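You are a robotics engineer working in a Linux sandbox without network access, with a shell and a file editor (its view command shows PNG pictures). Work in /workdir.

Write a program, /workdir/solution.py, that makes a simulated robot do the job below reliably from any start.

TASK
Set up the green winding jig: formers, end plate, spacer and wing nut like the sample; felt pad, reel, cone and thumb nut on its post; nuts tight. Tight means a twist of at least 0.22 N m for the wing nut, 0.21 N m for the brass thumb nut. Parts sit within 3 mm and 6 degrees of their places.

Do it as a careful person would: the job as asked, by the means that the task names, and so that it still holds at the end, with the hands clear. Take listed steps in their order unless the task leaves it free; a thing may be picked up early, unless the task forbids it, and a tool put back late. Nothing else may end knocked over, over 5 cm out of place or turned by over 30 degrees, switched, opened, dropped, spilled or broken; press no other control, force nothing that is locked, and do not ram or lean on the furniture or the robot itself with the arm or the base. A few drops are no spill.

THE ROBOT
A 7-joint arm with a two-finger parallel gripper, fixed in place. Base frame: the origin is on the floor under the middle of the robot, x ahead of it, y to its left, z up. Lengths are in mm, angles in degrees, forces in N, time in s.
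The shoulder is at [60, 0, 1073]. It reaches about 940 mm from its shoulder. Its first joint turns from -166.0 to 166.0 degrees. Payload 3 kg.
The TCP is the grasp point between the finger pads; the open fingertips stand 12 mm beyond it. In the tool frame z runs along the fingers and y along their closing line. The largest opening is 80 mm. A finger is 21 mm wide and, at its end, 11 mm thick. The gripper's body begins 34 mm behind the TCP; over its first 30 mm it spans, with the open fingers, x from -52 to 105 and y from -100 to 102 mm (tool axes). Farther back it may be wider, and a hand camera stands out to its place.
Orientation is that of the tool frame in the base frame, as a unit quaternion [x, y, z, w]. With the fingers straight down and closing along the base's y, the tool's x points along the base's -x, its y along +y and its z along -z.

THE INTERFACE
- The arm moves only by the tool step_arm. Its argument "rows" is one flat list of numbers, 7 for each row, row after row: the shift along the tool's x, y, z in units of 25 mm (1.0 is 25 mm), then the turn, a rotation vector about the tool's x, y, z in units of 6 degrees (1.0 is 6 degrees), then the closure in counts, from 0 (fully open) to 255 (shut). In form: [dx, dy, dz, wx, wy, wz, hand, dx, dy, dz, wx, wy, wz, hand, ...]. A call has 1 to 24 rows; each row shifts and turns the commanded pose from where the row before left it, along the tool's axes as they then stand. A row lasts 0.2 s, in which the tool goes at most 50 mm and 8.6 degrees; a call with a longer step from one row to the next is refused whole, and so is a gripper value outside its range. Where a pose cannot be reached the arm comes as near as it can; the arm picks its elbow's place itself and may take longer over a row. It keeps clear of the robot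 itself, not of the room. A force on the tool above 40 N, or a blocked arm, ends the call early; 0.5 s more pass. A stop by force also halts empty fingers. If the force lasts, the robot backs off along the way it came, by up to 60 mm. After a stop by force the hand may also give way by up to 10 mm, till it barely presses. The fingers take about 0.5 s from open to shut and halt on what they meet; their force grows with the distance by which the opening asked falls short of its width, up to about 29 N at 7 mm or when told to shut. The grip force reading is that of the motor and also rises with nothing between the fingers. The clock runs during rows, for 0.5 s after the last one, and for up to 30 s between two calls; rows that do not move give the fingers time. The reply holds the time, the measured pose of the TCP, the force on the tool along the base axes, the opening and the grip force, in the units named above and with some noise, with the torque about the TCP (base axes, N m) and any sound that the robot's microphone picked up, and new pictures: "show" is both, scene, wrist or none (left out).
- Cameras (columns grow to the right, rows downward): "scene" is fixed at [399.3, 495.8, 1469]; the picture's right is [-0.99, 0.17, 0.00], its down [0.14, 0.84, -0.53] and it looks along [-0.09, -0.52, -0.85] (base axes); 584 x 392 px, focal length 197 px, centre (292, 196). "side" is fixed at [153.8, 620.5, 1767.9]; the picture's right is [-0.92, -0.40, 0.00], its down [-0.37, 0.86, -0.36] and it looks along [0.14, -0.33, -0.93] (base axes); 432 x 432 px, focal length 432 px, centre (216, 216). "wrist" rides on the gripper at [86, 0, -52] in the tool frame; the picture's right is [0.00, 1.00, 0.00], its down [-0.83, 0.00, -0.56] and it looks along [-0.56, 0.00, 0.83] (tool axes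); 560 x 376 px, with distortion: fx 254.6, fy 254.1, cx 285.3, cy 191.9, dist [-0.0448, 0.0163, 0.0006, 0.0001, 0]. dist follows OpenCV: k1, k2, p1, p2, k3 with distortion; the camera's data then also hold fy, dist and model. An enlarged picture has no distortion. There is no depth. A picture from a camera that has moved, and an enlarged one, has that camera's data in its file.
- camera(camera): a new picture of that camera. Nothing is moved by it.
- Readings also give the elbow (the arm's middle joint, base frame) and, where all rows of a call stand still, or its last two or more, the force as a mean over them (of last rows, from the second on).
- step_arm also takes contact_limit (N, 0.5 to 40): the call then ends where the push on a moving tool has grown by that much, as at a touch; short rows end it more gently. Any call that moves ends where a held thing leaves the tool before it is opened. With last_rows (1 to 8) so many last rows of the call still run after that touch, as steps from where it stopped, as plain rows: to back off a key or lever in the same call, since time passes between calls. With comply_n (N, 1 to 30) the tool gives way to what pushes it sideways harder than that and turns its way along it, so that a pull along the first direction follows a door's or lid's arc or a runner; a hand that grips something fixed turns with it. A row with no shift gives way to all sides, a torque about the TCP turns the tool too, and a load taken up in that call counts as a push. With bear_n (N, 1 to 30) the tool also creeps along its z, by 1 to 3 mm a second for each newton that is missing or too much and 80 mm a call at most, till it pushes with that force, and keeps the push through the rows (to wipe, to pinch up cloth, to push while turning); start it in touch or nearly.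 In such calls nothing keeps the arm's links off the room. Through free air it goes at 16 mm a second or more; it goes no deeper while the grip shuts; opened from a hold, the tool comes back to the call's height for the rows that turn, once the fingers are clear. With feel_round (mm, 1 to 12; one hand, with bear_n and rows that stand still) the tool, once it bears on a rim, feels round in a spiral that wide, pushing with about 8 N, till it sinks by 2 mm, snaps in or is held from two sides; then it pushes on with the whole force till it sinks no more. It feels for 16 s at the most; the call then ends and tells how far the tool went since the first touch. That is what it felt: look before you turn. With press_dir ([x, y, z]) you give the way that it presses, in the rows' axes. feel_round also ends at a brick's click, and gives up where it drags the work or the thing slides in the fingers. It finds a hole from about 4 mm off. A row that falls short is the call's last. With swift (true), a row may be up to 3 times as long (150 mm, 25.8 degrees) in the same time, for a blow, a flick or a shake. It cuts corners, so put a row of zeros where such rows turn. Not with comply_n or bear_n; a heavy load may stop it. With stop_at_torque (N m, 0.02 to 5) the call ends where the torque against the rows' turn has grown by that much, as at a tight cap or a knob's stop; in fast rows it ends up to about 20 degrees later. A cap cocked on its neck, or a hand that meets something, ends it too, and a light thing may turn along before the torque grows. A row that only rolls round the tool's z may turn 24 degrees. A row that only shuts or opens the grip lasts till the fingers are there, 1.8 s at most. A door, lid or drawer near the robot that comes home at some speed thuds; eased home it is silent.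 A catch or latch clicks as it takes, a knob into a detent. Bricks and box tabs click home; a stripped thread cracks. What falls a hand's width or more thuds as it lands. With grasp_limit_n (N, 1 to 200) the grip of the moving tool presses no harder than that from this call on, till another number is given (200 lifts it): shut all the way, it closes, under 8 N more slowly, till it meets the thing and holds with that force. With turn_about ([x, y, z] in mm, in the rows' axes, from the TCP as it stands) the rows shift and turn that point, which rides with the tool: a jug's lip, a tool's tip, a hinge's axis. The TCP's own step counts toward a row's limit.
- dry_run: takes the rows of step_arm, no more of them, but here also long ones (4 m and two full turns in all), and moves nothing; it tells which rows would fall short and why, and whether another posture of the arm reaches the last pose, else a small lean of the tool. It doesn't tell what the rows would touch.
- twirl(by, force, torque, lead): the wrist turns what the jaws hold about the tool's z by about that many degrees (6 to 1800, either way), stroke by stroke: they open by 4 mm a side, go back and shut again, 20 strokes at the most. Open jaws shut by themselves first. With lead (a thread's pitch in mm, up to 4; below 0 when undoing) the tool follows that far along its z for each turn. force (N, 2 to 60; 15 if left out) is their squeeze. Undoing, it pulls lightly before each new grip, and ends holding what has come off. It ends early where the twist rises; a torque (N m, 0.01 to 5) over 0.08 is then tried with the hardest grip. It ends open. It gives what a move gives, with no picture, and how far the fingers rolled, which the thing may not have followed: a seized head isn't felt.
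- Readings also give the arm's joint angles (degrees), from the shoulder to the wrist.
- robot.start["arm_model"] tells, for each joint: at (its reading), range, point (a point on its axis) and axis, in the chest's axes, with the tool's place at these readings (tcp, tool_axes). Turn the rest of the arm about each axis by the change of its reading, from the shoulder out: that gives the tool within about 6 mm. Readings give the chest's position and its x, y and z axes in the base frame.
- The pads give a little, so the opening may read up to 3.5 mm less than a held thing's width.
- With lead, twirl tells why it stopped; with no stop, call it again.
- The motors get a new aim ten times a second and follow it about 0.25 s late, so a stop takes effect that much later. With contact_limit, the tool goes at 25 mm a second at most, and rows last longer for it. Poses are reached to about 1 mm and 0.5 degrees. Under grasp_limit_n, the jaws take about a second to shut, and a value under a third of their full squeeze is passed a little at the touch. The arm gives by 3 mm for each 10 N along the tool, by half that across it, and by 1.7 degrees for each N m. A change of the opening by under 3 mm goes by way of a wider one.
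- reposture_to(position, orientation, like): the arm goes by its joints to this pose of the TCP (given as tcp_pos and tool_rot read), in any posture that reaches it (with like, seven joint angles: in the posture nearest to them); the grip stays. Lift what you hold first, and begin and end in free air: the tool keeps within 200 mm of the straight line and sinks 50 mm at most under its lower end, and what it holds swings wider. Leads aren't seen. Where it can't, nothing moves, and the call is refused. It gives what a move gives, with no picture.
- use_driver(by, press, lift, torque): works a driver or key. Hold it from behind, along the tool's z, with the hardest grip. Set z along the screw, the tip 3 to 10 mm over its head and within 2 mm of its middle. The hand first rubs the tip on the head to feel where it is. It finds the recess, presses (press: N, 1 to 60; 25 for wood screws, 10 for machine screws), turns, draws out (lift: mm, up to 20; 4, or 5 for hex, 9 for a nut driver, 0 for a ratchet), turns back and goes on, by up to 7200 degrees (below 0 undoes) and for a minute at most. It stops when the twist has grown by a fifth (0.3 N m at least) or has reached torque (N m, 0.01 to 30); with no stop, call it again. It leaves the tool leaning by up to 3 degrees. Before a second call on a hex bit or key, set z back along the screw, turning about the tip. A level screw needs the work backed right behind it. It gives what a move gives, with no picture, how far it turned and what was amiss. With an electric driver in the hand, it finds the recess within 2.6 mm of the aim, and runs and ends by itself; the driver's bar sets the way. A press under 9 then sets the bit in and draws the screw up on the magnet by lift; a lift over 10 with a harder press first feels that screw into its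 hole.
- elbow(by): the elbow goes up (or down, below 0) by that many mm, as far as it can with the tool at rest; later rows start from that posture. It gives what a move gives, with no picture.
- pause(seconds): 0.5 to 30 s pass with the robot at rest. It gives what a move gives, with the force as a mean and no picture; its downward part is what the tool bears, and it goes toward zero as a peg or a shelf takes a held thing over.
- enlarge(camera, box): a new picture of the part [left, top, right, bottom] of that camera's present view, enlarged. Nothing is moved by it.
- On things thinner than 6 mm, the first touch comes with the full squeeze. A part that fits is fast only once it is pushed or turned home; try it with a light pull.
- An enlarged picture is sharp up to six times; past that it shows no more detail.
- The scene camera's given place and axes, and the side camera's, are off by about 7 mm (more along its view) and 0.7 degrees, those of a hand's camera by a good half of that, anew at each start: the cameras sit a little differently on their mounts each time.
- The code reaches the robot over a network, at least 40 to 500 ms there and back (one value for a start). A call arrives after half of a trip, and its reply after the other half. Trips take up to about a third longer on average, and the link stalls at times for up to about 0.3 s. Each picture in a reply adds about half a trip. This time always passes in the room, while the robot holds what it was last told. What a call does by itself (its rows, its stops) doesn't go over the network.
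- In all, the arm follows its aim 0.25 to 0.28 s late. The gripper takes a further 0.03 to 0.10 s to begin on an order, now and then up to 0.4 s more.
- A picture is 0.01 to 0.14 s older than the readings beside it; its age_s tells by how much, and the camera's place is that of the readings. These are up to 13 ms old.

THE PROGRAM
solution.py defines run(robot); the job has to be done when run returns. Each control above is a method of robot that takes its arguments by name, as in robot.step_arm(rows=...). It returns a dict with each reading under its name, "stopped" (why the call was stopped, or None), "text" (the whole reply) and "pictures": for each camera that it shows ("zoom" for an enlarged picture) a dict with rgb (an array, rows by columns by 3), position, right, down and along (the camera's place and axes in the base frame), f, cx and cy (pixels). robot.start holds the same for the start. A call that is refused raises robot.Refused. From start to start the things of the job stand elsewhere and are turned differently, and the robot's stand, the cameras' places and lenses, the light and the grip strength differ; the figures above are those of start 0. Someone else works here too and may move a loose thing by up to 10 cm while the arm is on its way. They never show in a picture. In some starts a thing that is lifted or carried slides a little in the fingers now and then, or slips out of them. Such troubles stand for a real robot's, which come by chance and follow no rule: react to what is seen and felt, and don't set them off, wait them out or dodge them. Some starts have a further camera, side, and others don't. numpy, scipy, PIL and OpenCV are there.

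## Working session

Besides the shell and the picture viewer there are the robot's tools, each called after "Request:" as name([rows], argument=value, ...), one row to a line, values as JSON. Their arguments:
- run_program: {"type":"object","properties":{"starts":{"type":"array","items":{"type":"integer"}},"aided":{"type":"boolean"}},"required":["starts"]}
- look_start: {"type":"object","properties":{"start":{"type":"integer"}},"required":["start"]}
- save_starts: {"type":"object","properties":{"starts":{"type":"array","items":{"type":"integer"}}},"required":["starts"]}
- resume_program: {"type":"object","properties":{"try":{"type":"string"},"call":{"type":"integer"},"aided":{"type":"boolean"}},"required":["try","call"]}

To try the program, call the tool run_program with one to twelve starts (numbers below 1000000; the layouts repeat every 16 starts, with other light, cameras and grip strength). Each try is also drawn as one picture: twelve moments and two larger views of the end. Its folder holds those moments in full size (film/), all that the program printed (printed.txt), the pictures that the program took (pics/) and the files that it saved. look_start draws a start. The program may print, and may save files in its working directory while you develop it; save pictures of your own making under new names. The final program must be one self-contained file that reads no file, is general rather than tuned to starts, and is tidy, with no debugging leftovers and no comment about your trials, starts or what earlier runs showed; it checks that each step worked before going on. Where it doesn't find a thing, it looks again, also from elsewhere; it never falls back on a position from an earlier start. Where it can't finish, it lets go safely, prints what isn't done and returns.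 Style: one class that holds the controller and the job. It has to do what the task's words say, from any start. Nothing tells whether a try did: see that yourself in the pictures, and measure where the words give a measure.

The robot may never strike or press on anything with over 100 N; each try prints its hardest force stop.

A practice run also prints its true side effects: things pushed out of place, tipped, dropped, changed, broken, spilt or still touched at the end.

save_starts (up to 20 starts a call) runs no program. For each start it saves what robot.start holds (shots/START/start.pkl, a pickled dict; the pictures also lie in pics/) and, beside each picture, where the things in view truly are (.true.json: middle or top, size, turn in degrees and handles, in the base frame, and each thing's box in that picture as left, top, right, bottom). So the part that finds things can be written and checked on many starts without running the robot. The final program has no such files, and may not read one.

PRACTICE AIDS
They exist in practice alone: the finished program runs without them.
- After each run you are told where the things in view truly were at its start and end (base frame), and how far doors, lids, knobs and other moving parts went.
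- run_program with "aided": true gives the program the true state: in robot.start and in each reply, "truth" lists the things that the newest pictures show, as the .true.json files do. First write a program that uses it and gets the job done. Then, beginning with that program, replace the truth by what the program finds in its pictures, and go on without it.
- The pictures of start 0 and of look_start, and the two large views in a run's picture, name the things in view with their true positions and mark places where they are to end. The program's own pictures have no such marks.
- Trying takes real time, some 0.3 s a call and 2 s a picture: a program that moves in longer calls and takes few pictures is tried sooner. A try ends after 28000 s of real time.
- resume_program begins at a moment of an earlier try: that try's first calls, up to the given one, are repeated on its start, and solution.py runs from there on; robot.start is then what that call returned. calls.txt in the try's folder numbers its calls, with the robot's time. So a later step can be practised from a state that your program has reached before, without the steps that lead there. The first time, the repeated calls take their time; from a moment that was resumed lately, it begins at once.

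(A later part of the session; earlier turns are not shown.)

```bash
cd /workdir && cat src/a_geometry.py src/b_pictures.py
```

```text
"""Set up the green winding jig.

The hand camera finds the jig and the parts by fitting solid models to the edges in its pictures.
Lengths are in mm, angles in degrees, forces in N and twists in N m; poses are 4 x 4 matrices.
"""
from functools import lru_cache
from itertools import product, takewhile
from types import SimpleNamespace as Record

import cv2
import numpy as np
from numpy.linalg import inv, norm
from scipy import fft, interpolate, ndimage, optimize
from scipy.sparse.csgraph import dijkstra
from scipy.spatial.transform import Rotation

X, Y, Z = np.eye(3)


# ---------------------------------------------------------------- poses

def pose(position=(0, 0, 0), rotation=(0, 0, 0)):
    """The pose with this position and rotation vector."""
    matrix = np.eye(4)
    matrix[:3, :3] = cv2.Rodrigues(np.radians(np.asarray(rotation, float)))[0]
    matrix[:3, 3] = position
    return matrix


def spin(rotation):
    return pose(rotation=rotation)


def place_of(frame):
    return frame[:3, 3]


def rotation_of(frame):
    return np.degrees(Rotation.from_matrix(frame[:3, :3]).as_rotvec())


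def bearing_of(vector):
    return np.degrees(np.arctan2(vector[1], vector[0]))


def yaw_of(frame):
    return bearing_of(frame[:3, 0])


def tilt_of(frame):
    return np.degrees(np.arccos(np.clip(frame[2, 2], -1, 1)))


def lean_of(tool):
    """How far a tool that points down is turned about its closing line; above 0 its camera is raised."""
    return np.degrees(np.arctan2(tool[2, 0], -tool[2, 2]))


def raised(frame, height):
    return pose(height * Z) @ frame


def backed(tool, distance):
    """The tool's pose drawn back, as straight up as the plane of its jaws allows."""
    return pose(distance * unit(Z - tool[2, 1] * tool[:3, 1])) @ tool


def moved(frame, points):
    return np.asarray(points, float) @ frame[:3, :3].T + frame[:3, 3]


def unit(vectors):
    return vectors / (norm(vectors, axis=-1, keepdims=True) + 1e-12)


def wrapped(degrees, period=360):
    return (degrees + period / 2) % period - period / 2


def pointing_down(position, yaw, lean=0):
    """The tool's pose with the fingers down and the camera toward yaw."""
    return pose(position, yaw * Z) @ spin(180 * X) @ spin(lean * Y)


# ---------------------------------------------------------------- models

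def oval(radius, z, half_length=None):
    """A level circle, or an oval with straight sides along x."""
    t = (np.arange(32) + .5) * np.pi / 16
    stretch = 0 if half_length is None else half_length - radius
    x, y = radius / np.cos(np.pi / 32) * np.array([np.cos(t), np.sin(t)])
    return np.column_stack([x + stretch * np.sign(x), y, 0 * t + z])


def oblong(x0, x1, y0, y1, z):
    return np.array([[x0, y0, z], [x1, y0, z], [x1, y1, z], [x0, y1, z]], float)


def disc(radius, z0, z1, half_length=None, x=0, y=0):
    return tuple(oval(radius, z, half_length) + (x, y, 0) for z in (z0, z1))


def block(x0, x1, y0, y1, z0, z1):
    return oblong(x0, x1, y0, y1, z0), oblong(x0, x1, y0, y1, z1)


def model(solids, mouths=(), spacing=2.):
    """Edge samples and face planes of convex solids, each given by two rings of corners.

    A mouth is the rim of a hole, with the normal of the face that it lies in.
    """
    edges, planes = [], []
    for low, high in solids:
        middle = (low.mean(0) + high.mean(0)) / 2
        cap = unit(np.cross(low[1] - low[0], low[2] - low[1]))
        cap *= np.sign(cap @ (high[0] - low[0]))
        sides = unit(np.cross(np.roll(low, -1, 0) - low, high - low))
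        sides *= np.sign(((low - middle) * sides).sum(1))[:, None]
        normals = np.vstack([sides, -cap, cap])
        planes.append((normals, (normals * np.vstack([low, low[0], high[0]])).sum(1)))
        for i in range(len(low)):
            edges += [(low[i - 1], low[i], sides[i - 1], -cap), (high[i - 1], high[i], sides[i - 1], cap),
                      (low[i], high[i], sides[i - 1], sides[i])]
    edges += [(rim[i - 1], rim[i], normal, normal) for rim, normal in mouths for i in range(len(rim))]
    samples = []
    for start, end, left, right in edges:
        count = int(np.ceil(norm(end - start) / spacing))
        sharp = left is right or left @ right < .85
        samples += [[*start + (end - start) * (i + .5) / count, *(end - start) / count, *left, *right, sharp]
                    for i in range(count)]
    samples = np.array(samples)
    corners = np.vstack([np.vstack(solid) for solid in solids] + [rim for rim, _ in mouths])
    middle = (corners.min(0) + corners.max(0)) / 2
    return Record(points=samples[:, :3], steps=samples[:, 3:6], left=samples[:, 6:9], right=samples[:, 9:12],
                  sharp=samples[:, 12] > 0, solids=solids, planes=planes, corners=corners, middle=middle,
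                  radius=norm(corners - middle, axis=1).max())


def hidden(shape, points, eye, slack=.25):
    """Which points the shape hides from the eye (all in the shape's frame)."""
    behind = np.zeros(len(points), bool)
    for normals, offsets in shape.planes:
        depth = offsets - slack - points @ normals.T
        rate = (eye - points) @ normals.T
        crossing = depth / np.where(np.abs(rate) < 1e-9, 1e-9, rate)
        enters = np.where(rate <= -1e-9, crossing, 0).max(1)
        leaves = np.where(rate > -1e-9, crossing, 1).min(1)
        behind |= np.maximum(enters, 0) < np.minimum(leaves, 1)
    return behind


def outline(shape, frame, eye, screens=()):
    """The edge samples of a shape that show from the eye; screens are (shape, pose) in front of it."""
    own_eye = moved(inv(frame), eye)
    sight = own_eye - shape.points
    left, right = (sight * shape.left).sum(1) > 0, (sight * shape.right).sum(1) > 0
    shown = np.flatnonzero(np.where(shape.sharp, left | right, left != right))
    shown = shown[~hidden(shape, shape.points[shown], own_eye)]
    for screen, screen_frame in screens:
        into = inv(screen_frame)
        shown = shown[~hidden(screen, moved(into @ frame, shape.points[shown]), moved(into, eye))]
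    return shape.points[shown], shape.steps[shown]


def skin(solids, spacing):
    """Points all over the faces of six-sided solids."""
    points = []
    for low, high in solids:
        edges = low[1] - low[0], low[3] - low[0], high[0] - low[0]
        shares = np.array(list(product(*[np.linspace(0, 1, int(norm(edge) / spacing) + 2) for edge in edges])))
        u, v, w = shares[(shares % 1 == 0).any(1)].T[..., None]
        a, b, c, d = low[:, None] + w * (high - low)[:, None]
        points.append((1 - v) * (a + u * (b - a)) + v * (d + u * (c - d)))
    return np.vstack(points)


def ball(radius, spacing, centre=(0, 0, 0)):
    """Points spread evenly over a sphere."""
    heights = np.linspace(-1, 1, int(4 * np.pi * (radius / spacing) ** 2))
    ring = np.sqrt(1 - heights ** 2) * np.exp(2.4j * np.arange(len(heights)))
    return radius * np.column_stack([ring.real, ring.imag, heights]) + centre


def fingers(opening):
    """The solids of the fingers, in the tool frame."""
    def section(side, inner, outer, z):
        return oblong(-10.5, 10.5, side * (opening / 2 + inner), side * (opening / 2 + outer), z)
    links = [((0, 12, -4), (0, 11, 12)), ((6, 26, -22), (5, 14, -4)), ((6, 27, -34), (6, 26, -22))]
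    return [(section(side, *back), section(side, *front)) for side in (-1, 1) for back, front in links]


@lru_cache
def finger_skin(opening):
    return skin(fingers(opening), 3.5)


def make_part(name, solids, hole, colour, width, grip, **more):
    """A part stands on z = 0; the pads take it across its width at the height grip.

    face is the height of the top round its hole, period the turn after which it looks the same (0 if round),
    sink how far it dips into the part below, tip_height the lowest that the fingertips may reach beside it,
    flat half the length of its straight sides, turns and slides the ways to take it,
    and stroke and twist, for a nut, how far and how hard to turn it.
    """
    traits = dict(face=solids[-1][1][0, 2], period=0, reversible=False, sink=0, tip_height=1.5, flat=0,
                  turns=range(0, 360, 15), slides=(0, -6, 6), stroke=0, twist=0)
    part = Record(name=name, colour=colour, width=width, grip=grip, frame=None, last_place=None, mounted=False,
                  failed_grasps=[], **{**traits, **more})
    part.shape = model(solids, [(hole + part.face * Z, Z), (hole, -Z)], spacing=2.5 if width > 30 else 1.5)
    return part


def make_stacks():
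    """The parts for the spindle, as on the sample, and those for the post, each from the bottom up.

    leeway is how far above its seat a part may be left on its pin, for the next part to press it down.
    """
    slot = oblong(-8.35, 8.35, -4.35, 4.35, 0)
    oblong_grips = dict(period=180, flat=17, slides=(0, -14, 14),
                        turns=[side + skew for side in (0, 180) for skew in range(-24, 25, 12)])
    wing = np.array([[5.3, 0, 8.5], [13.5, 0, 17.5], [17.6, 0, 16.3], [18.4, 0, 11], [11.5, 0, 3.5], [8, 0, 2.5]])
    wings = [(wing * [side, 1, 1] - 1.7 * Y, wing * [side, 1, 1] + 1.7 * Y) for side in (-1, 1)]
    sizes = {'largest': (38, 58), 'large': (34, 53), 'small': (30, 48), 'smallest': (26, 43)}
    spindle = [
        *[make_part(f'{size} former', [disc(radius, 0, 2, length), disc(radius - 10, 2, 15, length - 10)], slot,
                    'wood', 2 * radius - 20, 9.5, tip_height=4, **oblong_grips)
          for size, (radius, length) in sizes.items()],
        make_part('end plate', [disc(23, 0, 10, 40)], slot, 'brown', 46, 5, reversible=True, **oblong_grips),
        make_part('spacer', [disc(10.7, 0, 16)], oval(5.2, 0), 'grey', 22, 8, reversible=True, tip_height=3),
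        make_part('wing nut', [*wings, disc(7.9, 0, 8.5)], oval(4.7, 0), 'grey', 16, 6, period=180,
                  turns=range(0, 360, 90), stroke=180, twist=.22)]
    post = [
        make_part('felt pad', [disc(22.15, 1, 7)], oval(5, 0), 'red', 44, 4, face=8, reversible=True),
        make_part('reel', [disc(27, 0, 2.5), disc(23.7, 2.5, 41.5), disc(27, 41.5, 44)], oval(6.9, 0), 'grey', 54, 42,
                  reversible=True),
        make_part('cone', [(oval(5.25, 0), oval(6.75, 6)), disc(14, 6, 16)], oval(4.9, 0), 'black', 28, 11,
                  sink=6, tip_height=7),
        make_part('thumb nut', [disc(8.5, 0, 4), disc(14, 4, 14)], oval(5.1, 0), 'brass', 30, 10,
                  tip_height=5.5, stroke=132, twist=.21)]
    for pin, stack in ((SPINDLE, spindle), (POST, post)):
        height = pin.seat
        for part in stack:
            part.pin, part.seat = pin, height - part.sink
            height = part.seat + part.face
            out_of_reach = pin.tip - PALM - part.seat - max(part.grip, part.tip_height + FINGERTIP)
            part.leeway = 3 if part.stroke else 5.5 + max(out_of_reach, 0)
    return spindle, post


def attitudes(part, tilts):
    """The ways that the part may lie with these tilts, as poses that put its middle on the origin."""
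    return [spin(azimuth * Z) @ spin(tilt * Y) @ spin(turn * Z) @ pose(-part.shape.middle)
            for tilt in tilts
            for azimuth in np.linspace(0, 360, max(1, round(20 * np.sin(np.radians(tilt)))), endpoint=False)
            for turn in range(0, part.period or 1, 30 if tilt % 180 else 10)]


def squared(part, frame):
    """The pose made level if it nearly is, with the choices that the part's symmetry leaves made one way."""
    attitude = frame @ spin(180 * X) if part.reversible and frame[2, 2] < 0 else frame
    axis, tilt = attitude[:3, 2], tilt_of(attitude)
    if np.radians(tilt) * part.shape.radius < 2.3:
        attitude = spin(yaw_of(frame) * Z)
    elif not part.period:
        attitude = spin(bearing_of(axis) * Z) @ spin(tilt * Y)
    return pose(moved(frame, part.shape.middle), rotation_of(attitude)) @ pose(-part.shape.middle)


BASE_HEIGHT = 12
SPINDLE = Record(x=49.5, seat=52, tip=150)
POST = Record(x=-70.5, seat=20, tip=94.5)
JIG = model([block(-106.6, 106.6, -54.4, 54.4, 0, 12), block(-15, 25, -15, 15, 12, 36),
             disc(28, 12, 44.5, x=SPINDLE.x), disc(35.7, 44.5, SPINDLE.seat, x=SPINDLE.x),
             block(SPINDLE.x - 3.75, SPINDLE.x + 3.75, -7.8, 7.8, SPINDLE.seat, 120.3),
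             disc(3.8, 120.3, SPINDLE.tip, x=SPINDLE.x),
             disc(23.8, 12, POST.seat, x=POST.x), disc(3.9, POST.seat, POST.tip, x=POST.x),
             *[disc(5.2, 12, 14, x=x, y=y) for x in (-97.4, 97.4) for y in (-44.9, 44.9)]], spacing=4)
THREAD_PITCH, NUT_ENTRY = 1.25, 4.5
USUAL_BENCH = 760
COLOURS = {  # the ranges of brightness, red over green and blue over green, where the bench has 1
    'wood': ((.35, 2), (1.1, 1.45), (.52, .82)), 'brown': ((.15, 1), (1.28, 2.1), (.66, 1.02)),
    'red': ((.15, 1), (2, 6), (.6, 1.3)), 'brass': ((.12, 2), (.95, 1.45), (.1, .66)),
    'black': ((0, .52), (.84, 1.16), (.84, 1.16)), 'grey': ((.2, 3), (.88, 1.14), (.86, 1.14))}

SHOULDER = np.array([60., 0, 1073])
CAMERA = pose((86, 0, -52), -34.2 * Y) @ spin(90 * Z)
FINGERTIP, PALM = 12, 34
BODY_SKIN = np.vstack([
    skin([(oblong(-31, 31, -101, 101, -75), oblong(-27, 27, -101, 101, -PALM)), block(30, 106, -18, 18, -100, -46)], 6),
    skin([block(-52, 52, -52, 52, -250, -100)], 12), *[ball(54, 7, (0, y, -86)) for y in (-53, 0, 53)]])
WRIST_SKIN = ball(75, 12)
LEAN_LIMITS = (-33, 40)
TRAVEL_HEIGHT, HOVER = 245, 46
MARGINS = np.array([0, 1.5, 3, 6, 12, 24])


def wrist_of(tool):
    """About where the middle of the wrist is: behind the hand, and off its axis toward the robot."""
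    outward, axis = (place_of(tool) - SHOULDER) * (1, 1, 0), tool[:3, 2]
    return moved(tool, -207 * Z) - 88 * unit(outward - (outward @ axis) * axis)


def body_of(tool):
    """Points all over the hand's body and the wrist."""
    return np.vstack([moved(tool, BODY_SKIN), wrist_of(tool) + WRIST_SKIN])


# ---------------------------------------------------------------- pictures

def make_view(picture):
    """A picture free of distortion, with its camera's matrix and pose."""
    lens = np.array([[picture['f'], 0, picture['cx'] - .5],
                     [0, picture.get('fy') or picture['f'], picture['cy'] - .5], [0, 0, 1]])
    rgb = np.ascontiguousarray(picture['rgb'])
    if picture.get('dist') is not None:
        maps = cv2.initUndistortRectifyMap(lens, np.array(picture['dist'], float), None, lens, rgb.shape[1::-1],
                                           cv2.CV_32FC1)
        rgb = cv2.remap(rgb, *maps, cv2.INTER_CUBIC, borderMode=cv2.BORDER_REPLICATE)
    axes = Rotation.from_matrix(np.column_stack([picture['right'], picture['down'], picture['along']]))
    frame = pose(picture['position'], np.degrees(axes.as_rotvec()))
    rgb = rgb.astype(np.float32)
    return Record(rgb=rgb, tone=cv2.GaussianBlur(16 * np.sqrt(rgb + 8), (0, 0), .7), lens=lens, frame=frame,
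                  clear=np.ones(rgb.shape[:2], np.float32))


def pixels(lens, camera, points):
    rays = moved(inv(camera), points) @ lens.T
    return rays[..., :2] / np.maximum(rays[..., 2:], 1)


def sample(image, spots):
< truncated lines 332-348 >
... where it doesn't show."""
    homography = view.lens @ (inv(view.frame) @ grid.matrix @ pose(height * Z))[:3, [0, 1, 3]]
    flat = cv2.warpPerspective(image, homography, grid.size, flags=cv2.INTER_LINEAR | cv2.WARP_INVERSE_MAP)
    across, down, depth = homography[2]
    flat[across * np.arange(grid.size[0]) <= -depth - down * np.arange(grid.size[1])[:, None]] = 0
    return flat


def edge_field(view, grid, height=0):
    """Edges on the grid as complex numbers with twice the gradient's angle, and where the view shows the grid."""
    shrink = grid.cell * view.lens[0, 0] / norm(place_of(view.frame) - moved(grid.matrix, (*np.divide(grid.size, 2), 0)))
    tone = cv2.GaussianBlur(view.tone, (0, 0), .5 * shrink) if shrink > 1.5 else view.tone
    flat = rectify(view, tone, grid, height)
    shown = cv2.erode(rectify(view, view.clear, grid, height), np.ones((3, 3))) > .99
    across, down = cv2.Sobel(flat, -1, 1, 0, scale=.125), cv2.Sobel(flat, -1, 0, 1, scale=.125)
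    ones = np.ones(3, np.float32)
    field = (across ** 2 - down ** 2) @ ones + 2j * ((across * down) @ ones)
    return shown * field / (np.abs(field) + 25), shown


def edge_stamp(grid, points, steps):
    """The edge field that these samples (in cells) would make."""
    stamp = np.zeros(grid.size[::-1], np.complex64)
    along = steps @ [1, 1j]
    values = -along ** 2 / (np.abs(along) + 1e-9)
    low = np.floor(points).astype(int)
    for corner in product((0, 1), repeat=2):
        share = np.prod(1 - np.abs(points - low - corner), axis=1)
        np.add.at(stamp, tuple(((low + corner) % grid.size).T[::-1]), share * values)
    return stamp


def sweep(shape, views, guesses, reach, rises=(0,), cell=1., screens=(), keep=1):
    """Slide each guessed pose by up to reach, and up by each of rises; give those that meet the most edges."""
    centre = np.mean([moved(guess, shape.middle) for guess in guesses], axis=0)
    size = fft.next_fast_len(int(2 * (1.4 * shape.radius + 1.5 * reach) / cell))
    grid = make_grid(pose(centre), (size, size), cell)
    eyes = [place_of(view.frame) for view in views]
    spectra = [fft.fft2(np.array([edge_field(view, grid, rise)[0] for rise in rises], np.complex64)) for view in views]
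    slides = np.arange(-int(reach / cell), int(reach / cell) + 1)
    found = []
    for guess in guesses:
        total = 0
        for eye, spectrum in zip(eyes, spectra):
            points, steps = outline(shape, guess, eye, screens)
            rays = moved(guess, [points, points + steps]) - eye
            starts, ends = cells(grid, eye + rays * (centre - eye)[2] / rays[..., 2:])
            stamp = edge_stamp(grid, starts, ends - starts)
            total = total + spectrum * np.conj(fft.fft2(stamp))
        scores = fft.ifft2(total).real[:, slides[:, None], slides]
        rise, row, column = np.unravel_index(scores.argmax(), scores.shape)
        found.append((scores.max(), pose((slides[column] * cell, slides[row] * cell, rises[rise])) @ guess))
    return [frame for _, frame in sorted(found, key=lambda entry: -entry[0])[:keep]]


def match_edges(shape, frame, view, span, screens):
    """For the edge samples in sight, the nearest edge in the picture within span across them."""
    points, steps = outline(shape, frame, place_of(view.frame), screens)
    spots = pixels(view.lens, view.frame, moved(frame, points))
    if len(points):
        shown = sample(view.clear, spots) > .99
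        points, steps, spots = points[shown], steps[shown], spots[shown]
    if not len(points):
        return None
    scale = view.lens[0, 0] / norm(moved(frame, shape.middle) - place_of(view.frame))
    along = pixels(view.lens, view.frame, moved(frame, points + steps)) - spots
    lengths, along = norm(along, axis=1) / scale, unit(along)
    across = along[:, ::-1] * [1, -1]
    reach, stride = max(span * scale, 2), max(scale / 8, .5)
    offsets = stride * np.arange(-int(reach / stride) - 2, int(reach / stride) + 3)
    lines = spots[:, None] + offsets[:, None] * across[:, None]
    profile = sum(sample(view.tone, lines + 3 * stride * k * along[:, None]) for k in (-1, 0, 1)) / 3
    slope = norm(profile[:, 2:] - profile[:, :-2], axis=2)
    before, here, after = slope[:, :-2], slope[:, 1:-1], slope[:, 2:]
    merit = ((here > before) & (here >= after)) * np.sqrt(here) * np.exp(-(offsets[2:-2] / reach) ** 2)
    best = np.arange(len(points)), merit.argmax(1)
    bend = np.minimum(before[best] - 2 * here[best] + after[best], -1e-6)
    offset = offsets[2:-2][best[1]] + stride * np.clip((before[best] - after[best]) / (2 * bend), -1, 1)
    strength = (merit[best] > 0) * np.clip((here[best] - 1.5) / 4, 0, 1)
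    return Record(view=view, points=points, targets=spots + offset[:, None] * across, across=across / scale,
                  misses=offset / scale, lengths=lengths, strength=strength, blur=max(.4, .9 / scale))


FIXED = (.001,) * 6
SLIDING = (30, 30, .001, .001, .001, .001)
LEVEL = (30, 30, .001, .001, .001, 30)
FREE = (10, 10, 10, 30, 30, 30)


def fit(shape, frame, views, freedom, spans=(2.5, 1.5, .8, .8), screens=()):
    """Fit a pose to the edges in the views; freedom is its room to shift along the axes and to turn about them.

    support is the share of the outline that lies on edges, evidence the length of it less a part of the rest.
    """
    centre, stiffness, change = moved(frame, shape.middle), np.array(freedom, float) ** -2, np.zeros(6)

    def changed(values):
        return pose(centre + values[:3], values[3:]) @ pose(-centre) @ frame

    def misses(values):
        return np.concatenate([((pixels(m.view.lens, m.view.frame, moved(changed(values), m.points)) - m.targets)
                                * m.across).sum(1) for m in matches])

    for span in spans:
        matches = [m for m in (match_edges(shape, changed(change), view, span, screens) for view in views) if m]
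        if not matches:
            return Record(frame=frame, support=0., evidence=0.)
        trust = np.concatenate([m.lengths * m.strength / m.blur ** 2 for m in matches])
        blur = np.concatenate([np.full(len(m.points), m.blur) for m in matches])
        now, step = misses(change), np.zeros(6)
        slopes = np.column_stack([(misses(change + .01 * nudge) - now) / .01 for nudge in np.eye(6)])
        for _ in range(4):
            weights = trust / (1 + ((now + slopes @ step) / np.maximum(span / 3, blur / 2)) ** 2)
            step = -np.linalg.solve(slopes.T * weights @ slopes + np.diag(stiffness),
                                    slopes.T * weights @ now + stiffness * change)
        change = change + step
    lengths = np.concatenate([m.lengths for m in matches])
    agreement = np.concatenate([m.strength for m in matches]) * np.exp(-(misses(change) / blur) ** 2 / 2)
    return Record(frame=changed(change), support=lengths @ agreement / lengths.sum(),
                  evidence=lengths @ (agreement - .35) / len(views))


def best_fit(shape, guesses, views, freedom, screens=()):
    return max((fit(shape, guess, views, freedom, screens=screens) for guess in guesses), key=lambda f: f.evidence)


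def solve_mount(jig, views):
    """The jig's pose and the camera's offset from its given mount that best explain all views; or None."""
    marks, sightings = JIG.points[::10], []
    for view in views:
        shown = sample(view.clear, pixels(view.lens, view.frame, moved(jig, marks))) > .99
        if shown.mean() > .5:
            own = fit(JIG, sweep(JIG, [view], [jig], 26, cell=2)[0], [view], (20, 20, 20, 3, 3, 3), (5, 3, 2, 1))
            if own.support > .45:
                sightings.append((view, marks[shown], pixels(view.lens, view.frame, moved(own.frame, marks[shown]))))

    def unpack(values):
        return jig @ pose(values[:3], values[3] * Z), pose(values[4:7], values[7:])

    def misses(values):
        frame, mount = unpack(values)
        return np.concatenate([values[4:] / [4, 4, 8, .6, .6, .6], *[
            (pixels(view.lens, view.frame @ mount, moved(frame, points)) - spots).ravel() * 300 / view.lens[0, 0]
            for view, points, spots in sightings]])

    solution = optimize.least_squares(misses, np.zeros(10), loss='soft_l1')
    return unpack(solution.x) if len(sightings) > 4 and np.median(np.abs(solution.fun)) < 1 else None


def spot_jig(view):
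    """The rough pose, up to half a turn, of a green patch of the jig's size within the arm's reach; or None."""
    grid = make_grid(pose((SHOULDER[0], 0, USUAL_BENCH + BASE_HEIGHT)), (640, 640), 3)
    red, green, blue = np.moveaxis(rectify(view, view.rgb / np.median(view.rgb, (0, 1)) ** .5, grid), 2, 0)
    mask = (green > 1.2 * red + .1) & (green > 1.08 * blue + .1)
    mask = cv2.morphologyEx(cv2.morphologyEx(mask.astype(np.uint8), cv2.MORPH_OPEN, np.ones((3, 3))),
                            cv2.MORPH_CLOSE, np.ones((9, 9)))
    best, least = None, 110
    for contour in cv2.findContours(mask, cv2.RETR_EXTERNAL, cv2.CHAIN_APPROX_SIMPLE)[0]:
        centre, sides, yaw = cv2.minAreaRect(contour)
        misfit = norm(np.sort(sides) * grid.cell - (109, 213))
        position = moved(grid.matrix, (*centre, -BASE_HEIGHT))
        if misfit < least and 250 < norm((position - SHOULDER)[:2]) < 880:
            best, least = pose(position, (yaw + 90 * (sides[0] < sides[1])) * Z), misfit
    return best


def recognise_jig(view):
    """The jig's pose from one view of the hand camera; or None."""
    rough = spot_jig(view)
    if rough is None:
        return None
    guesses = [rough @ spin((half + turn) * Z) for half in (0, 180) for turn in range(-6, 7, 2)]
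    found = fit(JIG, sweep(JIG, [view], guesses, 30, cell=2)[0], [view], (30, 30, 30, 3, 3, 30), (5, 3, 2))
    return pose(place_of(found.frame), yaw_of(found.frame) * Z) if found.support > .5 else None


def bench_colour(views, grid):
    shades = np.vstack([rectify(view, view.rgb, grid)[rectify(view, view.clear, grid) > .99][::17] for view in views])
    return np.median(shades[shades.sum(1) > np.median(shades.sum(1))], axis=0)


def coloured(rgb, colour):
    """Which of these colours, given as shares of the bench's, are the named one."""
    red, green, blue = np.moveaxis(rgb + .01, -1, 0)
    tones = (red + green + blue) / 3, red / green, blue / green
    return np.all([(low < tone) & (tone < high) for tone, (low, high) in zip(tones, COLOURS[colour])], axis=0)


def has_colour(part, frame, views):
    """Whether the part, lying so, shows its colour in the views."""
    marks = moved(frame, np.vstack([oval(.35 * part.width, z) for z in (part.face - 1, part.face - 3)]))
    return max(coloured(sample(view.rgb, pixels(view.lens, view.frame, marks)), part.colour).mean()
               for view in views) > .45


def mosaic(views, grid, height):
    """The views' edges and colours, blended on the grid's plane raised by height."""
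    edges, rgb, weights = 0, 0, .02
    rows, columns = np.indices(grid.size[::-1], np.float32)
    for view in views:
        field, shown = edge_field(view, grid, height)
        column, row = map(float, cells(grid, place_of(view.frame)))
        weight = shown / (1 + (((columns - column) ** 2 + (rows - row) ** 2) * (grid.cell / 180) ** 2) ** 2)
        edges, weights = edges + weight * field, weights + weight
        rgb = rgb + weight[..., None] * rectify(view, view.rgb, grid, height)
    return Record(grid=grid, edges=edges / weights, rgb=rgb / weights[..., None])


def likely_places(part, plan):
    """Level poses where a mosaic looks most like the part: in its outline, its colour and as a patch of its size."""
    grid, spectrum = plan.grid, fft.fft2(plan.edges)
    turns, outlines = range(0, part.period or 1, 10), []
    for turn in turns:
        points, steps = outline(part.shape, spin(turn * Z), 1e4 * Z)
        top = points[:, 2] > part.face - 4
        points, steps = (moved(spin(turn * Z), samples[top])[:, :2] / grid.cell for samples in (points, steps))
        stamp = edge_stamp(grid, points, steps)
        outlines.append(fft.ifft2(spectrum * np.conj(fft.fft2(stamp))).real / norm(steps, axis=1).sum())
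    size = max(part.width, part.shape.radius) / grid.cell

    def blurred(layer, share):
        return cv2.GaussianBlur(layer.astype(np.float32), (0, 0), share * size)

    tint = coloured(plan.rgb, part.colour)
    if part.colour == 'grey':
        straight = np.hypot(blurred(plan.edges.real, .75), blurred(plan.edges.imag, .75))
        patch = blurred(np.abs(plan.edges), .3) - blurred(np.abs(plan.edges), 1) - straight
    else:
        patch = blurred(tint, .3) - blurred(tint, 1)
    score = (np.max(outlines, axis=0) + patch) * (.3 + blurred(tint, .3))
    peaks = np.argwhere((score == ndimage.maximum_filter(score, int(1.5 * size))) & (score > .1))
    return [pose(moved(grid.matrix, (column, row, 0)),
                 (yaw_of(grid.matrix) + turns[np.argmax([layer[row, column] for layer in outlines])]) * Z)
            for row, column in peaks[np.argsort(-score[tuple(peaks.T)])[:25]]]


def cover(image, spots, value):
    """Fill the convex hull of the spots."""
    return cv2.fillConvexPoly(image, cv2.convexHull(np.round(16 * spots).astype(np.int32)), value, shift=4)


def carve(views, grid, things):
    """The heights of whatever else than the known things hides the bench in the views, and where the bench is."""
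    levels = np.arange(0, 220, 6)
    seen, free = np.zeros((2, len(levels), *grid.size[::-1]), np.uint8)
    for view in views:
        unknown = np.ones(view.clear.shape, np.uint8)
        for shape, frame in things:
            for solid in shape.solids:
                cover(unknown, pixels(view.lens, view.frame, moved(frame, np.vstack(solid))), 0)
        gap = cv2.distanceTransform(unknown, cv2.DIST_L2, 3)
        rgb = cv2.GaussianBlur(view.rgb, (0, 0), 1) + .02
        brightness = rgb.mean(2)
        neutral = np.ptp(rgb, axis=2) < .11 * brightness
        plain = (gap < 3) | neutral & ((gap < 10) | (brightness > .62 * np.percentile(brightness[neutral], 75)))
        verdict = view.clear * (1 + cv2.morphologyEx(plain.astype(np.uint8), cv2.MORPH_CLOSE, np.ones((3, 3))))
        for level, height in enumerate(levels):
            layer = rectify(view, verdict, grid, height)
            seen[level] += layer > .99
            free[level] += layer > 1.99
    bare = cv2.morphologyEx((free[0] > .8 * seen[0]).astype(np.uint8), cv2.MORPH_OPEN, np.ones((7, 7)))
    left, top, width, _ = cv2.boundingRect(
        max(cv2.findContours(bare, cv2.RETR_EXTERNAL, cv2.CHAIN_APPROX_SIMPLE)[0], key=cv2.contourArea))
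    straight = -mosaic(views, grid, 0).edges.real.mean(1)
    front = len(straight) - 1 - straight[::-1][:len(straight) // 4].argmax()
    bench = cv2.rectangle(0 * bare, (left + 2, top + 2), (left + width - 3, int(front) - 2), 1, cv2.FILLED)
    filled = np.logical_and.accumulate((free < 2) & (free <= .3 * seen)).sum(0).astype(np.float32)
    return cv2.morphologyEx(bench * filled * levels[1].item(), cv2.MORPH_OPEN, np.ones((2, 2))), bench
```

```bash
cd /workdir && sed -n 20,48p src/b_pictures.py; cat src/c_arm.py src/z_dev.py
```

```text
    rays = moved(inv(camera), points) @ lens.T
    return rays[..., :2] / np.maximum(rays[..., 2:], 1)


def sample(image, spots):
    spots = np.asarray(spots, np.float32)
    return cv2.remap(image, spots.reshape(len(spots), -1, 2), None, cv2.INTER_LINEAR).reshape(
        spots.shape[:-1] + image.shape[2:])


def make_grid(frame, size, cell):
    """A level grid of (columns, rows) cells centred on the frame; matrix takes a cell to the base frame."""
    corner = pose((-(size[0] // 2) * cell, -(size[1] // 2) * cell, 0))
    return Record(matrix=frame @ corner @ np.diag([cell, cell, 1, 1]), size=tuple(size), cell=cell)


def cells(grid, points):
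    return moved(inv(grid.matrix), points)[..., :2]


def rectify(view, image, grid, height=0):
    """One of the view's images laid onto the grid's plane, raised by height; 0 where it doesn't show."""
    homography = view.lens @ (inv(view.frame) @ grid.matrix @ pose(height * Z))[:3, [0, 1, 3]]
    flat = cv2.warpPerspective(image, homography, grid.size, flags=cv2.INTER_LINEAR | cv2.WARP_INVERSE_MAP)
    across, down, depth = homography[2]
    flat[across * np.arange(grid.size[0]) <= -depth - down * np.arange(grid.size[1])[:, None]] = 0
    return flat


class JigSetup:
    """The arm's controller and the job."""

    def __init__(self, robot):
        self.robot = robot
        self.chain = Record(**{key: np.array(value, float) for key, value in robot.start['arm_model'].items()})
        self.chest = np.array(robot.start['chest position'], float)
        self.read(robot.start)
        self.aim, self.closure = self.tool, 0
        self.mount, self.white = np.eye(4), np.ones(3, np.float32)
        self.bench, self.surveys = USUAL_BENCH, 0
        self.jig = self.grid = self.clutter = self.worktop = None
        self.stacks = make_stacks()
        self.parts = [part for stack in self.stacks for part in stack]
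        self.held = None
        self.to_do = ([f'mounting the {part.name}' for part in self.parts]
                      + [f'tightening the {stack[-1].name}' for stack in self.stacks])

    # ------------------------------------------------------------ the arm

    def read(self, reply):
        """Take in a reply; tell why its call was stopped, if it was."""
        self.reply = reply
        self.tool = pose(reply['tcp_pos'], np.degrees(Rotation.from_quat(reply['tool_rot']).as_rotvec()))
        self.joints = np.array(reply['joint angles'], float)
        self.opening = reply['width']
        return reply['stopped']

    def forward(self, joints):
        """The tool's pose at these joint angles, and its rate of change with each."""
        frame, points, axes = pose(self.chest), [], []
        for point, axis, change in zip(self.chain.point, unit(self.chain.axis), joints - self.chain.at):
            points.append(moved(frame, point))
            axes.append(frame[:3, :3] @ axis)
            frame = frame @ pose(point, axis * change) @ pose(-point)
        tool = pose(self.chain.tcp)
        tool[:3, :3] = self.chain.tool_axes.T
        tool = frame @ tool
        return tool, np.hstack([np.radians(np.cross(axes, place_of(tool) - points)), 4 * np.array(axes)]).T

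    def posture(self, target, spare=15):
        """Joint angles with the elbow up that reach the target with the wrist spare from its stops; or None."""
        bearing = bearing_of(place_of(target) - SHOULDER)
        joints = np.array([bearing, 25, 0, 100, 0, 55, bearing + 180 - yaw_of(target)])
        low, high = self.chain.range.T
        for _ in range(25):
            tool, rates = self.forward(joints)
            error = np.append(place_of(target) - place_of(tool), 4 * rotation_of(target @ inv(tool)))
            if norm(error) < 1:
                joints[6] = wrapped(joints[6] - (low[6] + high[6]) / 2) + (low[6] + high[6]) / 2
                return joints if low[6] + spare < joints[6] < high[6] - spare else None
            rates[:, 2] *= .3
            step = rates.T @ np.linalg.solve(rates @ rates.T + .1 * np.eye(6), error) * [1, 1, .3, 1, 1, 1, 1]
            joints += step * min(1, 25 / np.abs(step).max())
            joints[:6] = np.clip(joints[:6], low[:6] + [3, 3, 3, 30, 3, 5], high[:6] - 3)
        return None

    def overhead(self, target):
        """The pose at travel height above the target."""
        return raised(target, max(0, self.bench + TRAVEL_HEIGHT - target[2, 3]))

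    def reaches(self, target):
        """Whether the arm gets to the target and to above it, with its wrist clear of the bench."""
        return wrist_of(target)[2] > self.bench + 85 and all(
            self.posture(tool) is not None for tool in (target, self.overhead(target)))

    def row(self, shift=(0, 0, 0), turn=(0, 0, 0)):
        return np.array([*np.divide(shift, 25), *np.divide(turn, 6), self.closure])

    def send(self, rows, **options):
        """Run rows and keep track of the commanded pose; tell why they were stopped, if they were."""
        for first in range(0, len(rows), 24):
            batch = rows[first:first + 24]
            if self.read(self.robot.step_arm(rows=np.ravel(batch).tolist(), show='none', **options)):
                self.aim = self.tool
                break
            for row in batch:
                self.aim = self.aim @ pose(25 * row[:3], 6 * row[3:6])
        if 'bear_n' in options:
            self.aim = raised(self.aim, self.tool[2, 3] - self.aim[2, 3])
        return self.reply['stopped']

    def follow(self, waypoints, pace=45, **options):
        """Go through the poses in straight lines, by at most pace a row; tell why that was stopped, if it was."""
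        rows, here = [], self.aim
        for there in waypoints:
            change = inv(here) @ there
            shift, turn = place_of(change), rotation_of(change)
            count = int(max(norm(shift) / pace, norm(turn) / 8)) + 1
            rows += [self.row(moved(spin(-turn * i / count), shift / count), turn / count) for i in range(count)]
            here = there
        return self.send(rows, **options)

    def lower(self, target):
        """Go down to the target or to a touch that is felt twice; tell how far above the target that is."""
        stopped = self.follow([target], pace=5, contact_limit=4)
        if 'force' in str(stopped) and self.tool[2, 3] > target[2, 3] + 1.5:
            self.follow([target], pace=5, contact_limit=4)
        return self.tool[2, 3] - target[2, 3]

    def rise(self):
        if self.tool[2, 3] < self.bench + TRAVEL_HEIGHT - 15:
            self.follow([raised(self.aim, 8), self.overhead(self.aim)])

    def swing(self, target):
        """Rise and go above the target by the joints, which also puts the elbow up; tell if that went through."""
        target = self.overhead(target)
        joints = self.posture(target, spare=8)
        if joints is None:
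            return False
        self.rise()
        try:
            stopped = self.read(self.robot.reposture_to(
                position=place_of(target).tolist(), orientation=Rotation.from_matrix(target[:3, :3]).as_quat().tolist(),
                like=joints.tolist()))
        except self.robot.Refused:
            return False
        self.aim = self.tool if stopped else target
        return not stopped

    def set_jaws(self, opening):
        self.closure = int(np.clip(round((80 - opening) / 80 * 255), 0, 255))
        self.send([self.row()])

    # ------------------------------------------------------------ taking pictures

    def picture(self, centre=None, span=None):
        """The hand camera's view, or an enlarged one that shows span to each side of a point."""
        if centre is None:
            reply = self.robot.camera(camera='wrist')
        else:
            whole = self.robot.start['pictures']['wrist']
            camera, limits = self.tool @ CAMERA @ self.mount, np.array(whole['rgb'].shape[1::-1])
            spot = pixels(np.array([[whole['f'], 0, whole['cx']], [0, whole['f'], whole['cy']], Z]), camera, centre)
            half = max(span * whole['f'] / norm(centre - place_of(camera)), 31) * np.array([1.3, 1])
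            half = np.minimum(half, limits / 2)
            spot = np.clip(spot, half, limits - half)
            reply = self.robot.enlarge(camera='wrist', box=[int(side) for side in (*spot - half, *spot + half)])
        view = self.corrected(make_view(next(iter(reply['pictures'].values()))))
        slack = (6 if self.clutter is None else 1) * np.array(list(product((-1, 1), repeat=3)))
        for solid in fingers(self.opening):
            corners = (np.vstack(solid)[:, None] + slack).reshape(-1, 3)
            cover(view.clear, pixels(view.lens, view.frame, moved(self.tool, corners)), 0)
        return view

    def corrected(self, view):
        """The view with the camera's measured mount, and its colours as shares of the bench's."""
        view.frame, view.rgb = view.frame @ self.mount, view.rgb / self.white
        return view

    def sight(self, point, distance, turn, lean):
        """Bring the camera to this distance from the point, turned from the way outward; tell if it got there."""
        tool = pointing_down((0, 0, 0), bearing_of(point - SHOULDER) + turn, lean)
        return self.swing(pose(point - moved(tool, place_of(CAMERA) + distance * moved(spin(-20 * Y), Z))) @ tool)

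    def view_from_above(self, spots, height=330):
        """Whole pictures straight down onto each of the spots, or as near to them as the arm gets."""
        views, visited = [], []
        self.set_jaws(80)
        for spot in spots:
            outward = (spot - SHOULDER)[:2]
            spot = np.append(SHOULDER[:2] + unit(outward) * np.clip(norm(outward), 340, 770), self.bench)
            if all(norm(spot - other) > 80 for other in visited) and self.sight(spot, height, -90, 20):
                visited.append(spot)
                views.append(self.picture())
        return views

    def view_round(self, point, span, stations, count):
        """Up to count enlarged pictures of the point, from those stations (turn, lean) that the arm gets to."""
        views = []
        for turn, lean in stations:
            if len(views) < count and self.sight(point, 300, turn, lean):
                views.append(self.picture(point, span))
        return views

    def survey(self):
        """Pictures of all the bench round the jig, each time from somewhat other places."""
        self.surveys += 1
        shift = moved(spin(137 * self.surveys * Z), 60 * X) * (self.surveys > 1)
        return self.view_from_above([moved(self.jig, shift + (x, y, 0)) for i, x in enumerate(np.linspace(280, -600, 6))
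                                     for y in (130, -50, -230)[::(-1) ** i]])



# ======== development wrapper
import pickle as _pickle, time as _time, functools as _ft, traceback as _tb
_log = open('log.txt', 'w'); _t0 = _time.time(); _depth = [0]
def note(*a): print('  ' * _depth[0], *a, file=_log, flush=True)
def _slim(o):
    if isinstance(o, Record) and hasattr(o, 'tone'):
        return dict(VIEW=1, rgb=np.clip(o.rgb * _white[0] + .5, 0, 255).astype(np.uint8), lens=o.lens, frame=o.frame, clear=(o.clear > .5))
    if isinstance(o, dict): return {k: _slim(v) for k, v in o.items()}
    if isinstance(o, (list, tuple)): return [_slim(v) for v in o]
    return o
def keep(name, o): _pickle.dump(_slim(o), open(name + '.pkl', 'wb'))
def _f(o):
    if isinstance(o, np.ndarray) and o.shape == (4, 4):
        return '<%.1f %.1f %.1f y%.1f t%.1f>' % (*o[:3, 3], yaw_of(o), 180 - tilt_of(o) if o[2, 2] < -.7 else tilt_of(o))
    if isinstance(o, np.ndarray): return str(o.round(1).tolist()) if o.size < 9 else 'array'
    if isinstance(o, Record):
        if hasattr(o, 'name'): return o.name
        if hasattr(o, 'tone'): return 'view%s' % getattr(o, 'n', '')
        if hasattr(o, 'planes'): return 'shape'
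        return '{' + ' '.join(k + '=' + _f(v) for k, v in vars(o).items()) + '}'
    if isinstance(o, (list, tuple)): return '[' + ' '.join(_f(v) for v in o[:7]) + (' ..%d]' % len(o) if len(o) > 7 else ']')
    if isinstance(o, (float, np.floating)): return '%.2f' % o
    return str(o)[:60]
class _Spy:
    def __init__(s, r): s._r = r; s.start = r.start; s.Refused = r.Refused; s.truth = {}; s.n = 0
    def __getattr__(s, n):
        def call(**k):
            s.n += 1
            try: r = getattr(s._r, n)(**k)
            except s.Refused as e: note('#', n, 'REFUSED', e); raise
            for t in r.get('truth', []): s.truth[t['name']] = t
            if n not in ('camera', 'enlarge'):
                q = pose(r['tcp_pos'], np.degrees(Rotation.from_quat(r['tool_rot']).as_rotvec()))
                note('#%d' % s.n, n[:4], len(k.get('rows', [])) // 7, {a: b for a, b in k.items() if a not in ('rows', 'show', 'like', 'position', 'orientation')} or '', 't%.0f' % r['clock'], _f(q), 'F', r['ft_force'], 'Tz', r['torque'][2], 'w', r['width'], r['finger_force'],
                     'q', np.round(r['joint angles']).astype(int).tolist(), (r['stopped'] or '')[:70], r.get('sound', ''))
            return r
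        return call
def _trace(fn, skip):
    @_ft.wraps(fn)
    def g(*a, **k):
        note('>', fn.__name__, ' '.join(_f(x) for x in a[skip:]), ' '.join(n + '=' + _f(v) for n, v in k.items())); _depth[0] += 1; t = _time.process_time()
        try: r = fn(*a, **k)
        finally: _depth[0] -= 1
        note('<', fn.__name__, _f(r), 'cpu %.1f real %.0f' % (_time.process_time() - t, _time.time() - _t0)); return r
    return g
def _result(fn):
    def g(*a, **k):
        r = fn(*a, **k); note('=', fn.__name__, _f(a[2]) if fn.__name__ == 'fit' else '', _f(r)); return r
    return g
fit = _result(fit); sweep = _result(sweep); spot_jig = _result(spot_jig); solve_mount = _result(solve_mount); has_colour = _result(has_colour)
_QUIET = 'read forward posture overhead reaches row send follow settle rise swing set_jaws picture corrected sight rough_jig_poses __init__ things is_vacant seat_of relief hills shortfall crowding hover_over grasps with_mounted deepest still_holds roll let_go is_possible wrist_room turned lose grip_again approach'.split()
_QUIET += globals().get('_MORE_QUIET', [])
for _n, _fn in list(vars(JigSetup).items()):
    if callable(_fn) and _n not in _QUIET and not isinstance(_fn, staticmethod): setattr(JigSetup, _n, _trace(_fn, 1))
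_picture = JigSetup.picture; _count = [0]; _white = [1]
def _pic(self, *a, **k):
    v = _picture(self, *a, **k); _count[0] += 1; v.n = _count[0]; _white[0] = self.white
    keep('v%03d' % v.n, dict(view=v, tool=self.tool, opening=self.opening, truth=dict(self.robot.truth), mount=self.mount, white=self.white)); return v
JigSetup.picture = _pic
_send = JigSetup.send; _swing = JigSetup.swing
def _err(self): note('  err', (place_of(self.tool) - place_of(self.aim)).round(1).tolist(), rotation_of(self.tool @ inv(self.aim)).round(1).tolist())
def _send2(self, *a, **k):
    r = _send(self, *a, **k)
    if r: note('  STOPTEXT', r)
    else: _err(self)
    return r
def _swing2(self, *a, **k):
    r = _swing(self, *a, **k)
    if r: _err(self)
    return r
JigSetup.send = _send2; JigSetup.swing = _swing2
def _state(job): return {k: v for k, v in vars(job).items() if k not in ('robot', 'reply')}
_install = JigSetup.install
def _inst(self, part):
    _pickle.dump(_state(self), open('state_%s_%d.pkl' % (part.name.replace(' ', '_'), self.robot.n), 'wb'))
    return _install(self, part)
JigSetup.install = _inst
def run(robot):
    job = JigSetup(_Spy(robot))
    try: job.run()
    except Exception: note(_tb.format_exc()); print(_tb.format_exc()[-600:])
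    note('END real %.0f cpu %.0f' % (_time.time() - _t0, _time.process_time()))
```

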